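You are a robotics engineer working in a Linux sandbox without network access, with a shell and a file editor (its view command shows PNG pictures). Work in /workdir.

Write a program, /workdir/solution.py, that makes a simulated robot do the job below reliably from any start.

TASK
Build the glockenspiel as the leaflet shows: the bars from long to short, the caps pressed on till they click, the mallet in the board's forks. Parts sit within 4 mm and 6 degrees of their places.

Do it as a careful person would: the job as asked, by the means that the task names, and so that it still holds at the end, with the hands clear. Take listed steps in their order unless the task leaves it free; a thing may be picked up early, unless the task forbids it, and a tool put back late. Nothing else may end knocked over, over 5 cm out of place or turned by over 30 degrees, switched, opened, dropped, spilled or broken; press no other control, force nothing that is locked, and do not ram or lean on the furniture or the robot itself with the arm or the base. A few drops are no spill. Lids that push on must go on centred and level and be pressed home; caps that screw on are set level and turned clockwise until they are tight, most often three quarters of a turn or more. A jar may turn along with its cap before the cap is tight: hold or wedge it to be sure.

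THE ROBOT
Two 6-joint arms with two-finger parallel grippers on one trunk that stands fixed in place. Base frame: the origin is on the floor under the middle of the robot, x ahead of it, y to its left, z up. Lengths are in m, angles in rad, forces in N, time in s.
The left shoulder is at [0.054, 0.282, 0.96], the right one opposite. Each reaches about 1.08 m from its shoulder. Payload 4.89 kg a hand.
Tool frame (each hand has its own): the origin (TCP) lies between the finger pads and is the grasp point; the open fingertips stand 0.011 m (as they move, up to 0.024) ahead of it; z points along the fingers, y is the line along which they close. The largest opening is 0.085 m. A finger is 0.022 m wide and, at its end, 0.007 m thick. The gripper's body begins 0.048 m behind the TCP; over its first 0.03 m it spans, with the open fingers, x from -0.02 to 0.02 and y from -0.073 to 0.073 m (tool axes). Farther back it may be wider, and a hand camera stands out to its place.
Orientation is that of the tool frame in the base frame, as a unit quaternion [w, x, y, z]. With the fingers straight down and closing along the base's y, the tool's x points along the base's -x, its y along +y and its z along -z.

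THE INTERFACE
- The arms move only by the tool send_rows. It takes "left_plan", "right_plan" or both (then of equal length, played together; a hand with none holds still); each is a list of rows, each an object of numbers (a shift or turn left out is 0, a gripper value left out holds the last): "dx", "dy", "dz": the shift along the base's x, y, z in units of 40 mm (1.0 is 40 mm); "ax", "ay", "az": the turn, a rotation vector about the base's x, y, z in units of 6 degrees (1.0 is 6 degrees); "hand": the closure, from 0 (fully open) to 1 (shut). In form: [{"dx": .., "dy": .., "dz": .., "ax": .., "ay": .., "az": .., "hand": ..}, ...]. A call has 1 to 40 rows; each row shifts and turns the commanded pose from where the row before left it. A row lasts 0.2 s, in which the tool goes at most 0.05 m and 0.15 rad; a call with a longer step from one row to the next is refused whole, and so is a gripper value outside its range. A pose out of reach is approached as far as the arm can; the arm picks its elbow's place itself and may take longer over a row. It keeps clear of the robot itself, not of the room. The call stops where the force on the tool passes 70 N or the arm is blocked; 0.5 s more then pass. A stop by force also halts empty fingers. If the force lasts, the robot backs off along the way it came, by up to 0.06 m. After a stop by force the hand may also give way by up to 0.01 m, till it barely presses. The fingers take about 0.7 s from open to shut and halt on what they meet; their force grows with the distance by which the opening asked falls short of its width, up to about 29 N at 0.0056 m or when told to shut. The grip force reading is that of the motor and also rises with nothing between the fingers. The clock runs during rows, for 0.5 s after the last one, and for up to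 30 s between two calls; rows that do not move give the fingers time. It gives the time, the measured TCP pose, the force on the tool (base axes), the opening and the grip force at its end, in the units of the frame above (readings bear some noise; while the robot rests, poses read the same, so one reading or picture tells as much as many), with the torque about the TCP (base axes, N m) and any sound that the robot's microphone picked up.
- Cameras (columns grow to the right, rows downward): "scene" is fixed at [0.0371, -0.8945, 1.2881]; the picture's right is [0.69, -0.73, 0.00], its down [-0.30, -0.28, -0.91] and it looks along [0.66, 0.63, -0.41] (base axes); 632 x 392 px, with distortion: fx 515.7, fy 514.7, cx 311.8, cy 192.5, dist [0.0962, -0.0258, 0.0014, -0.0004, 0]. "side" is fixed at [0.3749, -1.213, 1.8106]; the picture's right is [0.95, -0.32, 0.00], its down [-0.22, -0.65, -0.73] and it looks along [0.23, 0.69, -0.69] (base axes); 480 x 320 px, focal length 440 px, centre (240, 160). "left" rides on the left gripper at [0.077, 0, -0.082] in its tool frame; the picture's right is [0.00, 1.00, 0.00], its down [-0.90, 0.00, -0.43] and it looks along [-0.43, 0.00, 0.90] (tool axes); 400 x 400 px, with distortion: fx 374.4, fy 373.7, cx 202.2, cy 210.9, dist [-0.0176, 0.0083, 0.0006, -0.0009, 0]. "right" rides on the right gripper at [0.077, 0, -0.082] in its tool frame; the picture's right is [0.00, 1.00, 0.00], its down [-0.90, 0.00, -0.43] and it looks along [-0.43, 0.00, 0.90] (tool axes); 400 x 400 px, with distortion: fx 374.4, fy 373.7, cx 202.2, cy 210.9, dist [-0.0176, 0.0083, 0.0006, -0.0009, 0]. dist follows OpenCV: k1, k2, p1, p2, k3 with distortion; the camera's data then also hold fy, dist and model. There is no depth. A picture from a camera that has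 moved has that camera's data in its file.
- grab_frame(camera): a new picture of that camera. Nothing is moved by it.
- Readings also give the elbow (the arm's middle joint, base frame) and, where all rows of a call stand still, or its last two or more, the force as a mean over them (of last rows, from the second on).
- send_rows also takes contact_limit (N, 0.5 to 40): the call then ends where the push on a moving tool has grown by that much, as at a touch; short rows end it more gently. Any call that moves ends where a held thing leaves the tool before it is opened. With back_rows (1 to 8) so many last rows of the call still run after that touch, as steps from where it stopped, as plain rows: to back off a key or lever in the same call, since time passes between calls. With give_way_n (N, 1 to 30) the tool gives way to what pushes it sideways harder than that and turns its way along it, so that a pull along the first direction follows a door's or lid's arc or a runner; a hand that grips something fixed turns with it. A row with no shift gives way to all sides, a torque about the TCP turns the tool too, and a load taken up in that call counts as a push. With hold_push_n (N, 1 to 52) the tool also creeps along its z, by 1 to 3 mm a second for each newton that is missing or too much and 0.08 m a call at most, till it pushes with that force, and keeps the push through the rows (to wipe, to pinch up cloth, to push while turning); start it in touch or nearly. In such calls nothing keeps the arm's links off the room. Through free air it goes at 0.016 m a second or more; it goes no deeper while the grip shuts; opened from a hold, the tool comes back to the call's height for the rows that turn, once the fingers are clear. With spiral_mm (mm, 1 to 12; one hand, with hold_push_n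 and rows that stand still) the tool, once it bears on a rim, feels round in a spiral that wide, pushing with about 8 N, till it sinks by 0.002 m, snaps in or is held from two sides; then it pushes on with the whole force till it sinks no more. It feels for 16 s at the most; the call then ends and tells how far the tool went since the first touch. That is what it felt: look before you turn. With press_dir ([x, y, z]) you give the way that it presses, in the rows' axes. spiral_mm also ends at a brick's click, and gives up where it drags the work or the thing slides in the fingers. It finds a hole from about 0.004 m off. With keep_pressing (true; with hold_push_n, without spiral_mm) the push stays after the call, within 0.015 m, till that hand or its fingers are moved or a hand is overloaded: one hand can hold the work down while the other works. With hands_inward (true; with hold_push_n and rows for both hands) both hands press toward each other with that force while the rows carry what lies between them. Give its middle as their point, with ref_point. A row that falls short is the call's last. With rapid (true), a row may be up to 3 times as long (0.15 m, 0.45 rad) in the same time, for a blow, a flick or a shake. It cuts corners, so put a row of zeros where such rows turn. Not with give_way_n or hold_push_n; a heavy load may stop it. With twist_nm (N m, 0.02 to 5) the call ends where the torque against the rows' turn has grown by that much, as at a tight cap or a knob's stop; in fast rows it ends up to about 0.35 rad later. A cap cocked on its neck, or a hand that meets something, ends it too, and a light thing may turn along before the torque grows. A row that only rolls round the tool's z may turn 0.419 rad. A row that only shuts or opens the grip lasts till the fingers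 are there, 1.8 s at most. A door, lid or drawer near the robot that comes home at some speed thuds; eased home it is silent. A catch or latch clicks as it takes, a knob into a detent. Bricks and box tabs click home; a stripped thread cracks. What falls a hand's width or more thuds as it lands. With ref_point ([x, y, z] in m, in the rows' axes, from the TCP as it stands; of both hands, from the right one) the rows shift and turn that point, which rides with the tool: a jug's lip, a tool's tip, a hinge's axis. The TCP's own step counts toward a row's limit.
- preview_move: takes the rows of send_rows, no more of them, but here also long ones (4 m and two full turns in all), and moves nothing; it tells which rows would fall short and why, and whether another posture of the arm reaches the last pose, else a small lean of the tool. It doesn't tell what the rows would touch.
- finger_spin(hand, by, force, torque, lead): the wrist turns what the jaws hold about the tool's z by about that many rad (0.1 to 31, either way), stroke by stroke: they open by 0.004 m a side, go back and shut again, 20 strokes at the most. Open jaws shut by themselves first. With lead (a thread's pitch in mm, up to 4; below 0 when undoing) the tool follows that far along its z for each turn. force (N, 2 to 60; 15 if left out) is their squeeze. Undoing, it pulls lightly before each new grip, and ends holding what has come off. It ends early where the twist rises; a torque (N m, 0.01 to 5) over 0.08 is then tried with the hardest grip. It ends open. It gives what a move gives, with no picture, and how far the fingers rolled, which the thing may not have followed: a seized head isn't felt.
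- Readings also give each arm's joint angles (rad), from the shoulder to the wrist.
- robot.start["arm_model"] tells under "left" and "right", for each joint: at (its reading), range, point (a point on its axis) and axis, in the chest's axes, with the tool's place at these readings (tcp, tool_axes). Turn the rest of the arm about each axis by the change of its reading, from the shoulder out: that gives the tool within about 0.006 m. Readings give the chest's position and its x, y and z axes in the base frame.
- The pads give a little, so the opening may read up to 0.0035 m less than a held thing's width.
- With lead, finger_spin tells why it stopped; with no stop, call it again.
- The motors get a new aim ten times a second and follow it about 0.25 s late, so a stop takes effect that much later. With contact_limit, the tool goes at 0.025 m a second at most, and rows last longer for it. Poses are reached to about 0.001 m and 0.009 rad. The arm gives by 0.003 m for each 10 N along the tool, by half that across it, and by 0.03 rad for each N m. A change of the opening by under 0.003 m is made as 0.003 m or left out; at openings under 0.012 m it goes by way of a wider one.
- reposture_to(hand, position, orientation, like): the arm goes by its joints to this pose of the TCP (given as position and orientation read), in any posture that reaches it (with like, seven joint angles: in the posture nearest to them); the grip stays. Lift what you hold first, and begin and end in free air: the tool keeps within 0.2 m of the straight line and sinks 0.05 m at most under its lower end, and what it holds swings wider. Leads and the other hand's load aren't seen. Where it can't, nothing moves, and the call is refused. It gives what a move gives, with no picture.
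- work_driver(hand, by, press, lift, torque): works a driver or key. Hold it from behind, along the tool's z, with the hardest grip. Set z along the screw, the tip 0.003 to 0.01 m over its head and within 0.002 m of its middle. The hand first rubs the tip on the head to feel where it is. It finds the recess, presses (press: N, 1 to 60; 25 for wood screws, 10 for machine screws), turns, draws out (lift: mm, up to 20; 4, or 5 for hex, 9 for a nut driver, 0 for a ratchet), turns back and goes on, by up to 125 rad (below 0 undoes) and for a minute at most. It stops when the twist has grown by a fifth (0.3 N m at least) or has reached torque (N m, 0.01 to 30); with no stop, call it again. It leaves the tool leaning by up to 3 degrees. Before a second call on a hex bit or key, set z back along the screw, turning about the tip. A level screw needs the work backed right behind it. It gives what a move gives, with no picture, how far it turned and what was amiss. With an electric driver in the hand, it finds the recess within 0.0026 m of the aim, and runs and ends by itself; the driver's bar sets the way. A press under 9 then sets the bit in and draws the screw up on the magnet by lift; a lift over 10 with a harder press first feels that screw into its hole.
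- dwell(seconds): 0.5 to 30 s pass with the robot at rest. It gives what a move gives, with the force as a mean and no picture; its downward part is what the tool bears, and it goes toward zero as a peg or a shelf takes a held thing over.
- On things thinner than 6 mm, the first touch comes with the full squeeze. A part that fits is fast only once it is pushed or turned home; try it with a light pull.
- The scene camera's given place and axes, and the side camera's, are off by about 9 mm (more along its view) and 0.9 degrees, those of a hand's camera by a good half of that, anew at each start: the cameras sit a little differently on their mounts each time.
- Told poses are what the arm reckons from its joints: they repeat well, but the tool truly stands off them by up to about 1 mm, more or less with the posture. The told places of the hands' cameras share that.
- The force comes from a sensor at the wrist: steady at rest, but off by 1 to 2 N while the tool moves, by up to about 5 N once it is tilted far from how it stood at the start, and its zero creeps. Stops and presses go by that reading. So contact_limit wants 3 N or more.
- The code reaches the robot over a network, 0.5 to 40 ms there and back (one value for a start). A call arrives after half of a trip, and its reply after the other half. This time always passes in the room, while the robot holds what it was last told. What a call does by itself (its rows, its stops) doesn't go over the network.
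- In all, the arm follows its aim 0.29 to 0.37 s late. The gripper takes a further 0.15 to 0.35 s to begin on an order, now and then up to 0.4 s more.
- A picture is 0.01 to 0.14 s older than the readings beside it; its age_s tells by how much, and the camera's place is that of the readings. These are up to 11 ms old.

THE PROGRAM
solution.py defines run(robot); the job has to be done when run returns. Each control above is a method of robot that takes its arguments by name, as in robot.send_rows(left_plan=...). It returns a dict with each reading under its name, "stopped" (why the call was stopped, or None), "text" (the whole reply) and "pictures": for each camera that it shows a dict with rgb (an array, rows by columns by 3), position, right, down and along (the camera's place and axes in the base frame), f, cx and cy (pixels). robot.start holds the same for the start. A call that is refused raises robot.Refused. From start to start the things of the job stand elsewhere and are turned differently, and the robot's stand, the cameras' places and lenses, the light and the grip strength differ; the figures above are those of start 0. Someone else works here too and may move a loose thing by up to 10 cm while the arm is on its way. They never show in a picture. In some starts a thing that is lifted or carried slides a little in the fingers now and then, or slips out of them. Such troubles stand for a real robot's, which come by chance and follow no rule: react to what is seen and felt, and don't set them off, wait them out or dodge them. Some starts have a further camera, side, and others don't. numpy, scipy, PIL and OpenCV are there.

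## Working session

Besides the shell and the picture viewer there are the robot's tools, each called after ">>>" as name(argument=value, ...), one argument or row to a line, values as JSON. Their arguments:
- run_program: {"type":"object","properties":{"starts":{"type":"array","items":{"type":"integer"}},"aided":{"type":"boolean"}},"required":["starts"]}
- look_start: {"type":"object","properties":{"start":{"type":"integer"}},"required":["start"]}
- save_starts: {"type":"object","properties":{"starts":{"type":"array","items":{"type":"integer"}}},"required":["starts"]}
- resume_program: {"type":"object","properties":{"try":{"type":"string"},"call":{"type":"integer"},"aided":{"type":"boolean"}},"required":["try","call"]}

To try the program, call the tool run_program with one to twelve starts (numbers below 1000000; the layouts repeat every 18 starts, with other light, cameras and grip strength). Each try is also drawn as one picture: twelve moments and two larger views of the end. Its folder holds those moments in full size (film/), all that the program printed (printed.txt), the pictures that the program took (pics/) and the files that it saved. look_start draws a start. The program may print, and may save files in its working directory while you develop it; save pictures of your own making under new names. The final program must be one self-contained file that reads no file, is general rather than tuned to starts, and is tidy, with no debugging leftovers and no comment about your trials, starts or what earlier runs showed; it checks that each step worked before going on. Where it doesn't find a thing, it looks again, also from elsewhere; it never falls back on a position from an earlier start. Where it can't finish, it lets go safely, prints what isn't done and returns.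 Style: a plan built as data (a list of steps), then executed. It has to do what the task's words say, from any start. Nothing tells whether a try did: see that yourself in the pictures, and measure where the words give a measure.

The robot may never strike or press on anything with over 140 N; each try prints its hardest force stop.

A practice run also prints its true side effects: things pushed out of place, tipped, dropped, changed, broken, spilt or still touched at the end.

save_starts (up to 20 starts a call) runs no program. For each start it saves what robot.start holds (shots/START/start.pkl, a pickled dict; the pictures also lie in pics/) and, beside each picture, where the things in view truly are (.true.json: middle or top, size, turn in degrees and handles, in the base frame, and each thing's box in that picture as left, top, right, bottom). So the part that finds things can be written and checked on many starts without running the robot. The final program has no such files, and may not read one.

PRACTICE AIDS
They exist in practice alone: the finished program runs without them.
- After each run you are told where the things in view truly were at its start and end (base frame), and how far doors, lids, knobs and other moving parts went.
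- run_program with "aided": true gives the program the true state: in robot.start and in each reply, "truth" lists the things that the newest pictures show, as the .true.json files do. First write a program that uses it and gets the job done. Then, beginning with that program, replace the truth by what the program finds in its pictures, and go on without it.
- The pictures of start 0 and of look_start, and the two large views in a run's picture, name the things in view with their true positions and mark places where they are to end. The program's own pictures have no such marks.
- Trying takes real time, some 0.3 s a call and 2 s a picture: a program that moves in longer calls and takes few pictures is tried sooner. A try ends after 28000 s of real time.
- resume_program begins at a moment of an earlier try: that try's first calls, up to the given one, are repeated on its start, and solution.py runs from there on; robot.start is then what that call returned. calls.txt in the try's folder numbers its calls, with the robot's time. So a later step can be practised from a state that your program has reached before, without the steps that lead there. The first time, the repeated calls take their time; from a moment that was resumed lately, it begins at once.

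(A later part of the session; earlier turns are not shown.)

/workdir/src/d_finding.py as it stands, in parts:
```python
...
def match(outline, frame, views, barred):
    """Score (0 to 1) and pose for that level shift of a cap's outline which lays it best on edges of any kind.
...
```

View /workdir/v/a.png

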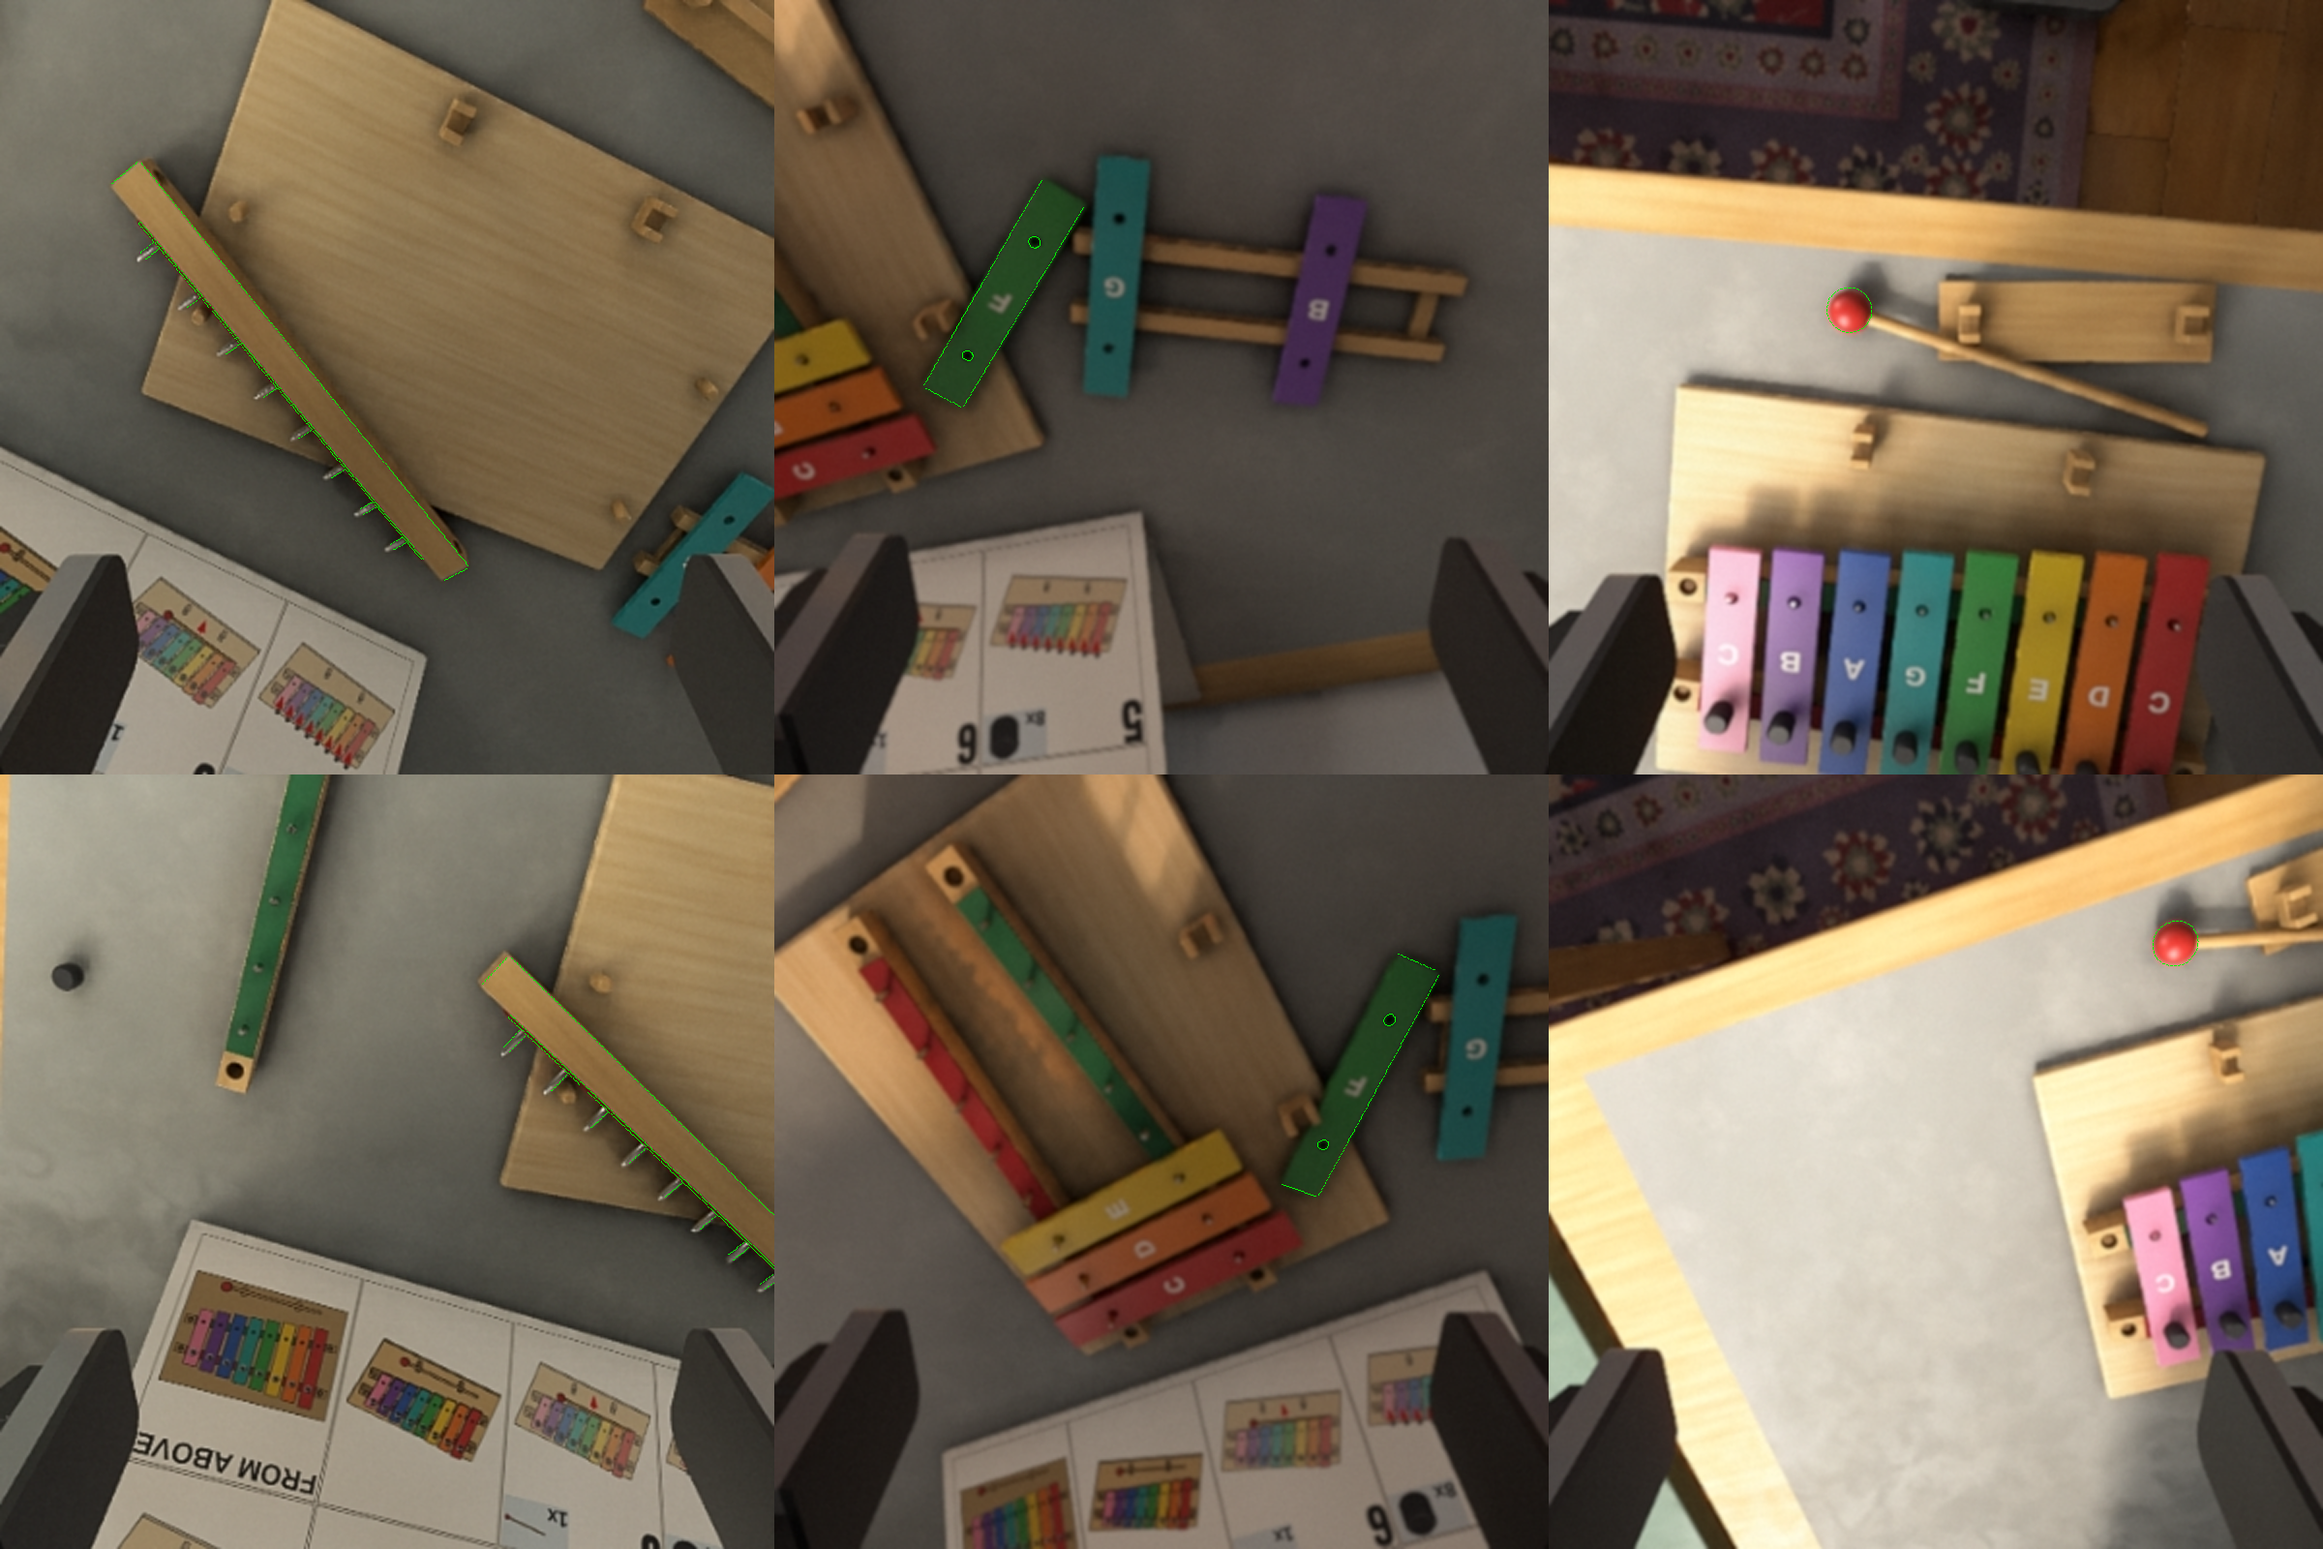

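```bash
cd /workdir && cat > t90.py <<'E'
import glob,re,numpy as np,collections
S=collections.defaultdict(list)
for f in sorted(glob.glob('runs/03[5-9]*/log.txt')+glob.glob('runs/04*/log.txt')):
    step=''
    for l in open(f):
        if l.startswith('STEP'): step=l
        m=re.match(r"  seated (.*) (\[.*\]) \((.*)\|(.*)\) sup (\S+) n(\d+)",l)
        if m and any(abs(float(x))>0.005 for x in m[3].split()):
            kind='cap' if 'cap' in m[1] else m[1].split()[-1]
            S[kind,'review' if 'check' in step else len(eval(m[2]))>1].append((float(m[5]),f.split('/')[1],m[1],m[3],m[4],m[6]))
for k,v in sorted(S.items(),key=str):
    v.sort(); print(k,len(v),np.round(np.percentile([x[0] for x in v],[0,1,5,25,50]),2))
    if k[0] in('bar','rail'):
        for x in v[:7]: print('    ',x)
E
python3 t90.py
```

```text
('bar', 'review') 512 [0.78 0.87 0.97 0.99 1.  ]
     (0.78, '035_start118', 'blue bar', '1.73 0.19 -0.51', '-0.31 0.06 -0.38', '194')
     (0.79, '035_start124', 'blue bar', '1.31 0.39 -0.63', '-0.34 -0.07 -0.14', '200')
     (0.84, '035_start119', 'blue bar', '1.09 0.40 -0.36', '0.34 0.18 -0.19', '212')
     (0.85, '035_start120', 'orange bar', '1.11 -0.33 0.71', '0.63 -0.08 -0.41', '239')
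     (0.85, '035_start123', 'blue bar', '1.43 -0.42 -0.50', '0.52 -0.13 -0.05', '204')
     (0.87, '035_start117', 'blue bar', '-0.56 0.12 0.06', '0.71 -0.16 0.63', '286')
     (0.87, '035_start124', 'purple bar', '1.26 0.51 -0.95', '-0.44 0.11 0.05', '259')
('bar', False) 548 [0.24 0.89 0.96 0.97 0.97]
     (0.24, '038_start144', 'red bar', '-0.22 -0.51 0.86', '-0.15 -0.37 1.66', '51')
     (0.27, '043_start201', 'purple bar', '-0.48 -0.17 1.14', '0.73 1.04 -0.81', '27')
     (0.27, '044_start207', 'orange bar', '-0.09 0.39 -0.75', '-0.61 -0.63 -1.76', '32')
     (0.61, '035_start126', 'orange bar', '-0.14 0.49 0.49', '0.06 -0.19 0.12', '128')
     (0.74, '035_start116', 'red bar', '0.04 0.46 0.32', '-0.12 -0.13 -0.07', '137')
     (0.89, '035_start122', 'orange bar', '0.28 -0.10 -0.13', '-0.19 0.27 0.18', '150')
     (0.9, '042_start159', 'pink bar', '0.34 0.68 0.01', '-0.03 -2.41 -0.13', '128')
('bar', True) 5 [0.17 0.17 0.18 0.22 0.34]
     (0.17, '038_start144', 'red bar', '0.56 -0.03 1.00', '-0.06 -0.38 1.05', '95')
     (0.22, '043_start201', 'purple bar', '0.58 -0.84 0.79', '0.61 1.76 -0.33', '77')
     (0.34, '044_start207', 'orange bar', '0.73 1.01 1.10', '-0.67 -0.25 0.12', '156')
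     (0.53, '044_start207', 'orange bar', '0.08 3.06 -0.10', '-1.56 2.00 2.35', '179')
     (0.55, '044_start207', 'orange bar', '-0.06 2.80 0.07', '-1.74 2.16 2.62', '186')
('cap', 'review') 512 [0.74 0.83 0.91 0.96 0.98]
('cap', False) 542 [0.27 0.42 0.86 0.95 1.  ]
('cap', True) 16 [0.23 0.23 0.24 0.25 0.32]
('mallet', 'review') 64 [0.8  0.8  0.87 0.91 0.94]
('mallet', False) 67 [0.06 0.15 0.54 1.   1.  ]
('mallet', True) 12 [0.08 0.08 0.09 0.11 0.12]
('rail', False) 164 [0.03 0.08 0.11 0.96 0.98]
     (0.03, '044_start207', 'red rail', '0.00 -0.13 0.07', '0.05 -0.03 0.17', '4')
     (0.07, '044_start209', 'red rail', '0.73 0.09 -0.10', '-0.05 0.54 0.07', '10')
     (0.09, '043_start204', 'red rail', '-0.00 0.40 -0.26', '-0.25 -0.24 -0.20', '10')
     (0.09, '044_start209', 'red rail', '0.06 0.18 -0.12', '0.05 0.20 0.50', '11')
     (0.09, '044_start209', 'red rail', '0.50 0.08 -0.02', '-0.01 0.34 0.16', '14')
     (0.09, '044_start209', 'red rail', '0.90 0.16 -0.13', '-0.12 0.73 0.07', '12')
     (0.11, '044_start208', 'red rail', '0.45 -0.76 -0.48', '0.20 0.07 0.79', '13')
('rail', True) 19 [0.03 0.04 0.06 0.08 0.16]
     (0.03, '044_start207', 'red rail', '1.44 1.53 1.60', '-0.67 -0.88 -0.90', '36')
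     (0.06, '044_start209', 'red rail', '-0.94 0.87 -0.06', '0.16 -0.40 -0.22', '78')
     (0.07, '044_start209', 'red rail', '-0.58 0.59 -0.49', '0.60 -0.36 -0.46', '89')
     (0.08, '044_start208', 'red rail', '0.32 -0.54 -0.47', '0.18 0.50 0.81', '85')
     (0.08, '044_start209', 'red rail', '-0.20 0.70 0.60', '0.43 -0.86 -0.51', '104')
     (0.08, '044_start209', 'red rail', '-0.49 0.70 0.15', '-0.18 -0.38 -0.12', '93')
     (0.08, '044_start209', 'red rail', '-1.09 0.81 -0.34', '0.19 -0.30 -0.51', '101')
```

```bash
cd /workdir && wc -l src/*.py && cat src/a_kit.py src/b_parts.py
```

```text
   275 src/a_kit.py
   187 src/b_parts.py
   324 src/c_vision.py
   196 src/d_finding.py
   116 src/e_arms.py
   151 src/f_grasps.py
   112 src/f_turning.py
   429 src/g_bench.py
   370 src/h_build.py
  2160 total
"""Build the glockenspiel: rails on the board, bars on the rails, caps on the pins, mallet in the forks.

Parts are found in the hand cameras' pictures by colour and then measured by fitting their known
outlines to the edges seen. Poses are 4 x 4 matrices in the base frame; lengths are in metres.
"""
from copy import copy
from dataclasses import dataclass, field
from functools import cached_property
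from itertools import product

import cv2
import numpy as np
from scipy.spatial.transform import Rotation

MM = 0.001
DEG = np.pi / 180
UP = np.array([0.0, 0.0, 1.0])


# ---------------------------------------------------------------- poses

def pose(place=(0, 0, 0), turn=(0, 0, 0)):
    """The pose with this position and rotation vector."""
    matrix = np.eye(4)
    matrix[:3, :3] = Rotation.from_rotvec(turn).as_matrix()
    matrix[:3, 3] = place
    return matrix


def level(place, yaw=0.0):
    return pose(place, (0, 0, yaw))


def inverse(matrix):
    return np.linalg.inv(matrix)


def apply(matrix, points):
    return np.asarray(points, float) @ matrix[:3, :3].T + matrix[:3, 3]


def shifted(matrix, shift):
    return pose(shift) @ matrix


def raised(matrix, height):
    return shifted(matrix, height * UP)


def turned(matrix, yaw):
    """The pose, turned about its own z."""
    return matrix @ level((0, 0, 0), yaw)


def turn_of(matrix):
    return Rotation.from_matrix(matrix[:3, :3]).as_rotvec()


def yaw_of(matrix):
    return np.arctan2(matrix[1, 0], matrix[0, 0])


def tilt_of(matrix):
    return np.arccos(np.clip(matrix[2, 2], -1, 1))


def heading(yaw):
    return np.array([np.cos(yaw), np.sin(yaw), 0.0])


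def unit(vectors):
    return vectors / np.maximum(np.linalg.norm(vectors, axis=-1, keepdims=True), 1e-12)


def apart(a, b):
    """Distance between two places, seen from above."""
    return np.linalg.norm((np.asarray(a) - b)[..., :2], axis=-1)


# ---------------------------------------------------------------- boxes
# A box is its three ranges in its own frame. The room that a thing takes is a list of (pose, box) pairs.

def corners(box):
    return np.array(list(product(*box)))


def carried(frame, room):
    return [(frame @ place, box) for place, box in room]


def solids(room):
    """Middles, axes (as rows) and half sizes of the boxes."""
    frames, boxes = map(np.array, zip(*room))
    axes = frames[:, :3, :3].transpose(0, 2, 1)
    return frames[:, :3, 3] + np.einsum("bi,bik->bk", boxes.mean(2), axes), axes, np.ptp(boxes, axis=2) / 2


def gaps(first, second):
    """For each pair of boxes, how far apart they are at least; below zero where they overlap."""
    (middle_a, axes_a, half_a), (middle_b, axes_b, half_b) = solids(first), solids(second)
    axes_a, axes_b = np.broadcast_arrays(axes_a[:, None], axes_b[None])
    crossed = np.cross(axes_a[:, :, :, None], axes_b[:, :, None]).reshape(len(first), len(second), 9, 3)
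    axes = unit(np.concatenate([axes_a, axes_b, crossed + 1e-9], axis=2))
    spans = (np.abs(axes @ axes_a.swapaxes(2, 3)) @ half_a[:, None, :, None]
             + np.abs(axes @ axes_b.swapaxes(2, 3)) @ half_b[None, :, :, None])
    return np.max(np.abs(axes @ (middle_b[None] - middle_a[:, None])[..., None]) - spans, axis=(2, 3))


def hidden(points, eye, room):
    """Which of the points the boxes hide from the eye."""
    if not room:
        return np.zeros(len(points), bool)
    middles, axes, halves = solids(room)
    start = np.einsum("bik,bk->bi", axes, eye - middles)[:, None]
    ray = (points - eye) @ axes.swapaxes(1, 2) + 1e-12
    near, far = (-start - np.sign(ray) * halves[:, None]) / ray, (-start + np.sign(ray) * halves[:, None]) / ray
    return np.any(np.maximum(near.max(2), 0) < np.minimum(far.min(2), 0.995), axis=0)


# ---------------------------------------------------------------- outlines
# An outline gives, for an eye in the part's frame: points on the part's visible edges, the edges'
# directions, the outward directions, and the cue by which such an edge is told in a picture.

EDGE_STEP = 2 * MM


def line(a, b, outward, cue):
    a, b = np.array(a, float), np.array(b, float)
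    count = max(2, round(np.linalg.norm(b - a) / EDGE_STEP))
    points = a + (np.arange(count)[:, None] + 0.5) / count * (b - a)
    return points, np.tile(unit(b - a), (count, 1)), np.tile(outward, (count, 1)), cue


def arc(centre, radius, cue, middle=0.0, span=2 * np.pi, axes=((1, 0, 0), (0, 1, 0))):
    count = max(4, round(span * 2.5), round(span * radius / EDGE_STEP))
    angle = middle + ((np.arange(count) + 0.5) / count - 0.5) * span
    outward = np.c_[np.cos(angle), np.sin(angle)] @ axes
    return centre + radius * outward, np.c_[-np.sin(angle), np.cos(angle)] @ axes, outward, cue


@dataclass
class Slab:
    """The silhouette of a flat box with bevelled edges.

    With `blur` (rad), its sides are shiny and take on other colours. Where one shows, both its edges count,
    or neither if they lie closer together than that.
    """
    length: float
    width: float
    bottom: float
    top: float
    cue: str
    bevel: float = 0.0
    blur: float = 0.0

    def edges(self, eye):
        half = np.array([self.length, self.width, 0]) / 2
        inset = np.array([1, 0, 0, 1]) * self.bevel
        height = np.array([self.top, self.top - self.bevel, self.bottom + self.bevel, self.bottom])
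        for axis, sign in product((0, 1), (-1, 1)):
            outward, along = sign * np.eye(3)[axis], np.eye(3)[1 - axis] * (half - MM - self.bevel)
            angle = np.arctan2(half[axis] - inset - sign * eye[axis], eye[2] - height)
            outmost = angle.argmax()
            strip = angle[outmost] - angle[0]
            if strip < 0.002 or not self.blur:
                edges = {outmost: self.cue}
            else:
                edges = {0: "any", outmost: "any"} if strip > self.blur else {}
            for edge, cue in edges.items():
                middle = outward * (half - inset[edge]) + UP * height[edge]
                yield line(middle - along, middle + along, outward, cue)


@dataclass
class Hole:
    """The mouth of an upright hole. Its far wall is dark; past its near rim anything may show."""
    centre: np.ndarray
    radius: float

    def edges(self, eye):
        near = np.arctan2(*(eye - self.centre)[1::-1])
        yield arc(self.centre, self.radius, "dark", near + np.pi, np.pi)
        yield arc(self.centre, self.radius, "any", near, np.pi)


@dataclass
class Rod:
    """The two flanks of a round rod."""
    a: tuple
    b: tuple
    radius: float
    cue: str

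    def edges(self, eye):
        a, b = np.array(self.a), np.array(self.b)
        side = unit(np.cross(b - a, eye - a))
        for outward in (side, -side):
            yield line(a + self.radius * outward, b + self.radius * outward, outward, self.cue)


@dataclass
class Pin:
    """The tapered top of a shiny pin. Its tip counts only where it is seen against the rail's felt."""
    tip: np.ndarray
    felt_top: float
    felt_colour: str

    def edges(self, eye):
        slope = (self.tip - eye) / max(eye[2] - self.tip[2], MM)
        on_felt = abs(slope[1]) * (self.tip[2] - self.felt_top) < 5 * MM
        cue, shoulder = "not " + self.felt_colour if on_felt else "any", self.tip - 3 * MM * UP
        yield from Rod(shoulder - 4 * MM * UP, shoulder, 2 * MM, cue).edges(eye)
        if on_felt:
            rim = (self.tip, MM) if np.hypot(*slope[:2]) > 0.33 else (shoulder, 2 * MM)
            yield arc(*rim, cue, np.arctan2(slope[1], slope[0]), 90 * DEG)


@dataclass
class Flank:
    """The side of a rail that has fallen over, its y axis up: the wood's edges, and the felt as a thin line."""
    felt_cue: str

    def edges(self, eye):
        if eye[2] < FELT_TOP * MM:  # from the other side, the felt runs on down into its own shadow
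            yield line(mm(-126, 7.5, FELT_TOP), mm(126, 7.5, FELT_TOP), UP, self.felt_cue)
        yield line(mm(-126, 8, 20), mm(126, 8, 20), -UP, self.felt_cue)
        yield line(mm(-146, 8, 0), mm(146, 8, 0), -UP, "any")
        for end in (-1, 1):
            yield line(mm(end * 147, 8, 1), mm(end * 147, 8, 19), (end, 0, 0), "any")


@dataclass
class Drum:
    """The silhouette of a dark cylinder with rounded edges. An end that faces the eye may be lit."""
    radius: float
    height: float
    rounding: float

    def edges(self, eye):
        low, high = UP * self.rounding, UP * (self.height - self.rounding)
        yield from Rod(low, high, self.radius, "dark").edges(eye)
        for end, out in ((low, -UP), (high, UP)):
            facing = (eye - end) @ out > 0
            middle = np.arctan2(eye[1], eye[0]) + np.pi * facing
            cue = "any" if facing else "dark"
            points, along, outward, _ = arc(end, self.radius - self.rounding, cue, middle, np.pi)
            normals = unit(np.cross(along, eye - points))
            normals *= np.sign(np.sum(normals * (outward + out), axis=1))[:, None]
            yield points + self.rounding * normals, along, normals, cue


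@dataclass
class Ball:
    centre: tuple
    radius: float
    cue: str

    def edges(self, eye):
        sight = unit(eye - self.centre)
        first = unit(np.cross(sight, (0.6, 0.8, 0)))
        yield arc(np.array(self.centre), self.radius, self.cue, axes=(first, np.cross(sight, first)))


@dataclass
class Piece:
    """An outline, less the edges that the given boxes hide."""
    outline: list
    hiders: list

    def edges(self, eye):
        own = [edge for shape in self.outline for edge in shape.edges(eye)]
        for cue in dict.fromkeys(edge[3] for edge in own):
            columns = [np.vstack(column) for column in zip(*(edge[:3] for edge in own if edge[3] == cue))]
            clear = ~hidden(columns[0], eye, self.hiders)
            yield *(column[clear] for column in columns), cue


# ---------------------------------------------------------------- the kit
# The board's frame has x from the long bars to the short ones and y from the forks to the back.
# Every other part has x along its length. Origins lie in the undersides; the mallet's is on its axis.

BAR_COLOURS = ("red", "orange", "yellow", "green", "teal", "blue", "purple", "pink")
BOARD_TOP, FELT_TOP, BAR_TOP, CAP_TOP = 9.5, 21.5, 5.0, 13.0
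BARS_TOP = BOARD_TOP + FELT_TOP + BAR_TOP
BAR_PITCH, BAR_MIDDLE = 32.0, 17.8
RAIL_SPREAD, RAIL_SLANT = 37.5, 3.32 * DEG
PEG_X, FORK_X, FORK_Y = 136.0, 55.0, -95.0
PIN_TOPS = {"red": 38.0, "green": 32.0}
BAR_XS = (np.arange(8) - 3.5) * BAR_PITCH
PIN_XS = BAR_XS / np.cos(RAIL_SLANT)
HALF_TURNS = (0.0, np.pi)
BALL, STICK_RADIUS = np.array([91 * MM, 0, 0]), 3.5 * MM
CAP_MIDDLE = CAP_TOP / 2 * MM * UP
CAPS_APART = 11 * MM  # two sightings nearer than this are of one cap
ON_ITS_SIDE = pose((0, FELT_TOP * MM, 8 * MM), (np.pi / 2, 0, 0))  # a fallen rail, its felt at the origin, facing -y


def mm(*values):
    return np.array(values, float) * MM


@dataclass
class Patch:
    """A coloured face by which a part is told from above, and the part's poses relative to it."""
    colour: str
    length: float
    width: float
    height: float
    lies: tuple = (pose(),)
    least: float = 0.25


@dataclass
class Hold:
    """How a part is taken: its width between the pads, the heights that they cover, and the choices left.

    Both pads have to get down to `shallowest` at least.
    """
    width: float
    low: float
    high: float
    shallowest: float
    offsets: tuple = (0.0,)
    turns: tuple = HALF_TURNS


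@dataclass(eq=False)
class Part:
    """A part of the kit.

    `seat` is its place on the board, `rests` are heights over the table at which it may lie, and
    `rack` is the boxes of what it lies on at the first of them. `side_outline` shows when it has fallen over.
    """
    kind: str
    name: str
    outline: list
    boxes: list
    patches: list
    hold: Hold = None
    seat: np.ndarray = None
    rests: tuple = (0.0,)
    rack: tuple = ()
    side_outline: list = None
    pose: np.ndarray = None
    rack_pose: np.ndarray = None
    handled: bool = False
    face_down: bool = False
    flips: int = 0
    fitted: bool = False

    def fallen(self, frame):
        return self.kind == "rail" and tilt_of(frame) > 45 * DEG

    def room(self, frame=None):
        return [(self.pose if frame is None else frame, box) for box in self.boxes]


def spread_at(x):
    """How far the rails are from the line of the bars' middles at this place along the board (mm)."""
    return RAIL_SPREAD - x * np.tan(RAIL_SLANT)


def make_board():
    pegs = [(x, BAR_MIDDLE + side * spread_at(x)) for x in (-PEG_X, PEG_X) for side in (-1, 1)]
    boxes = [mm((-155, 155), (-112.5, 112.5), (0, BOARD_TOP))]
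    boxes += [mm((x - 5, x + 5), (FORK_Y - 9, FORK_Y + 9), (0, 31)) for x in (-FORK_X, FORK_X)]
    boxes += [mm((x - 4, x + 4), (y - 4, y + 4), (0, 25.5)) for x, y in pegs]
    return Part("board", "board", [Slab(*mm(310, 225, 0, BOARD_TOP), "warm", bevel=2.3 * MM)], boxes,
                [Patch("wood", *mm(310, 225, BOARD_TOP))])


def make_rail(colour, side):
    """The rail with this felt, at the back (side 1) or the front (side -1)."""
    top = PIN_TOPS[colour]
    outline = [Slab(*mm(254.4, 15.05, 19.8, FELT_TOP), colour)]
    outline += [Hole(mm(x, 0, 20), 4.75 * MM) for x in (-136.2, 136.2)]
    outline += [Pin(mm(x, 0, top), FELT_TOP * MM, colour) for x in PIN_XS]
    boxes = [mm((-147, 147), (-8, 8), (0, FELT_TOP))] + [mm((x - 2, x + 2), (-2, 2), (0, top)) for x in PIN_XS]
    pins = [Rod(mm(x, 0, FELT_TOP + 1), mm(x, 0, top - 3), 2 * MM, "any") for x in PIN_XS]
    fallen = [turned(pose(), turn) @ ON_ITS_SIDE for turn in HALF_TURNS]
    patches = [Patch(colour, *mm(254, 16, FELT_TOP)), Patch("thin " + colour, *mm(254, 9, 15), fallen, 0.04)]
    return Part("rail", f"{colour} rail", outline, boxes, patches, Hold(*mm(16, 7, 20, 15), mm(0, -30, -60)),
                level(mm(0, BAR_MIDDLE + side * RAIL_SPREAD, BOARD_TOP), -side * RAIL_SLANT), mm(0, BOARD_TOP),
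                side_outline=[Flank("thin " + colour), Piece(pins, [(pose(), boxes[0])])])


def make_bar(index):
    colour, length, x = BAR_COLOURS[index], 159.4 - 6.72 * index, BAR_XS[index]
    outline = [Slab(*mm(length, 25, 0, BAR_TOP), colour, blur=0.016)]
    outline += [Hole(mm(end * spread_at(x), 0, BAR_TOP), 3 * MM) for end in (-1, 1)]
    return Part("bar", f"{colour} bar", outline, [mm((-length / 2, length / 2), (-12.5, 12.5), (0, BAR_TOP))],
                [Patch(colour, *mm(length, 25, BAR_TOP))], Hold(*mm(25, -1.5, BAR_TOP, 3.5), mm(0, -0.37 * length)),
                level(mm(x, BAR_MIDDLE, BOARD_TOP + FELT_TOP), np.pi / 2), mm(12, 0, BOARD_TOP + FELT_TOP, 42),
                [mm((x - 5, x + 5), (-45, 45), (-12, 0)) for x in (-20, 20)])


def make_cap(index):
    x = BAR_XS[index]
    return Part("cap", f"{BAR_COLOURS[index]} bar's cap", [Drum(*mm(6.5, CAP_TOP, 1.7))],
                [mm((-6.5, 6.5), (-6.5, 6.5), (0, CAP_TOP))], [Patch("black", *mm(13, 13, CAP_TOP / 2))],
                Hold(*mm(13, 3, CAP_TOP, 9), turns=np.arange(24) * 15 * DEG),
                level(mm(x, BAR_MIDDLE + spread_at(x), BARS_TOP)), mm(0, BOARD_TOP, BARS_TOP))


def tipped(cap_pose, angle):
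    """A cap's pose, turned about the y axis through its middle."""
    return cap_pose @ pose(CAP_MIDDLE, (0, angle, 0)) @ pose(-CAP_MIDDLE)


def make_mallet():
    outline = [Ball(BALL, 11 * MM, "red")]
    boxes = [mm((-102, 80), (-3.5, 3.5), (-3.5, 3.5)), mm((80, 102), (-11, 11), (-11, 11))]
    rack = [mm((-70, 70), (-18, 18), (-22, -16))] + [mm((x - 8, x + 8), (-9, 9), (-22, 8)) for x in (-FORK_X, FORK_X)]
    return Part("mallet", "mallet", outline, boxes, [Patch("red", *mm(22, 22, 0), [pose(-BALL)])],
                Hold(*mm(7, -6, 6, -1), mm(32, 20), (0.0,)), level(mm(0, FORK_Y, 25.7)),
                mm(21.5, 11, BARS_TOP + 11), rack)


# ---------------------------------------------------------------- the hand

FULL_OPENING = 85 * MM
PAD_HALF, PAD_LENGTH = 11 * MM, 38 * MM
BODY_BOXES = [mm((-20, 20), (-73, 73), (-78, -48)), mm((-55, 60), (-45, 45), (-170, -68)),
              mm((60, 108), (-18, 18), (-115, -68)), mm((-60, 120), (-70, 70), (-300, -185))]


def tip_reach(opening):
    """How far the fingertips stand ahead of the TCP."""
    return np.interp(opening / MM, (17, 25, 34, 42, 59, 85), (24.0, 23.7, 23.0, 22.0, 19.0, 11.0)) * MM


def finger_boxes(opening):
    """Boxes (x, y and z ranges in the tool frame) round the pads, their carriers and the links."""
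    gap, tip = opening / 2 / MM, tip_reach(opening) / MM
    one_side = [((-11, 11), (gap, gap + 7.5), (tip - 38, tip)),
                ((-8, 8), (gap + 7, gap + 15), (tip - 38, tip - 9)),
                ((-14, 14), (gap, gap + 20), (tip - 55, tip - 36)),
                ((-14, 14), (gap + 15, gap + 45), (tip - 70, tip - 42))]
    return [mm(x, (sign * y[0], sign * y[1]), z) for x, y, z in one_side for sign in (-1, 1)]


@dataclass
class Pads:
    """The edges of the two finger pads, in the tool frame, that the hand's camera sees against the ground."""
    opening: float

    def edges(self, eye):
        tip = tip_reach(self.opening) / MM
        for side in (-1, 1):
            y = side * self.opening / 2 / MM
            yield line(mm(-11, y, tip - 20), mm(-11, y, tip - 4), (-1, 0, 0), "dark")
            yield line(mm(-7, y, tip), mm(7, y, tip), UP, "dark")
            yield line(mm(10.2, y + side, tip - 1.6), mm(10.2, y + side * 6.5, tip - 1.6), UP, "dark")


def hand_room(opening):
    return [(np.eye(4), box) for box in finger_boxes(opening) + BODY_BOXES]


def stance(yaw, lean=0.0, cant=0.0):
    """The tool's turn with the fingers down, leaning ahead along `yaw` and canted sideways; the camera is behind."""
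    return level((0, 0, 0), yaw) @ pose(turn=(cant, 0, 0)) @ pose(turn=(0, np.pi - lean, 0))
```

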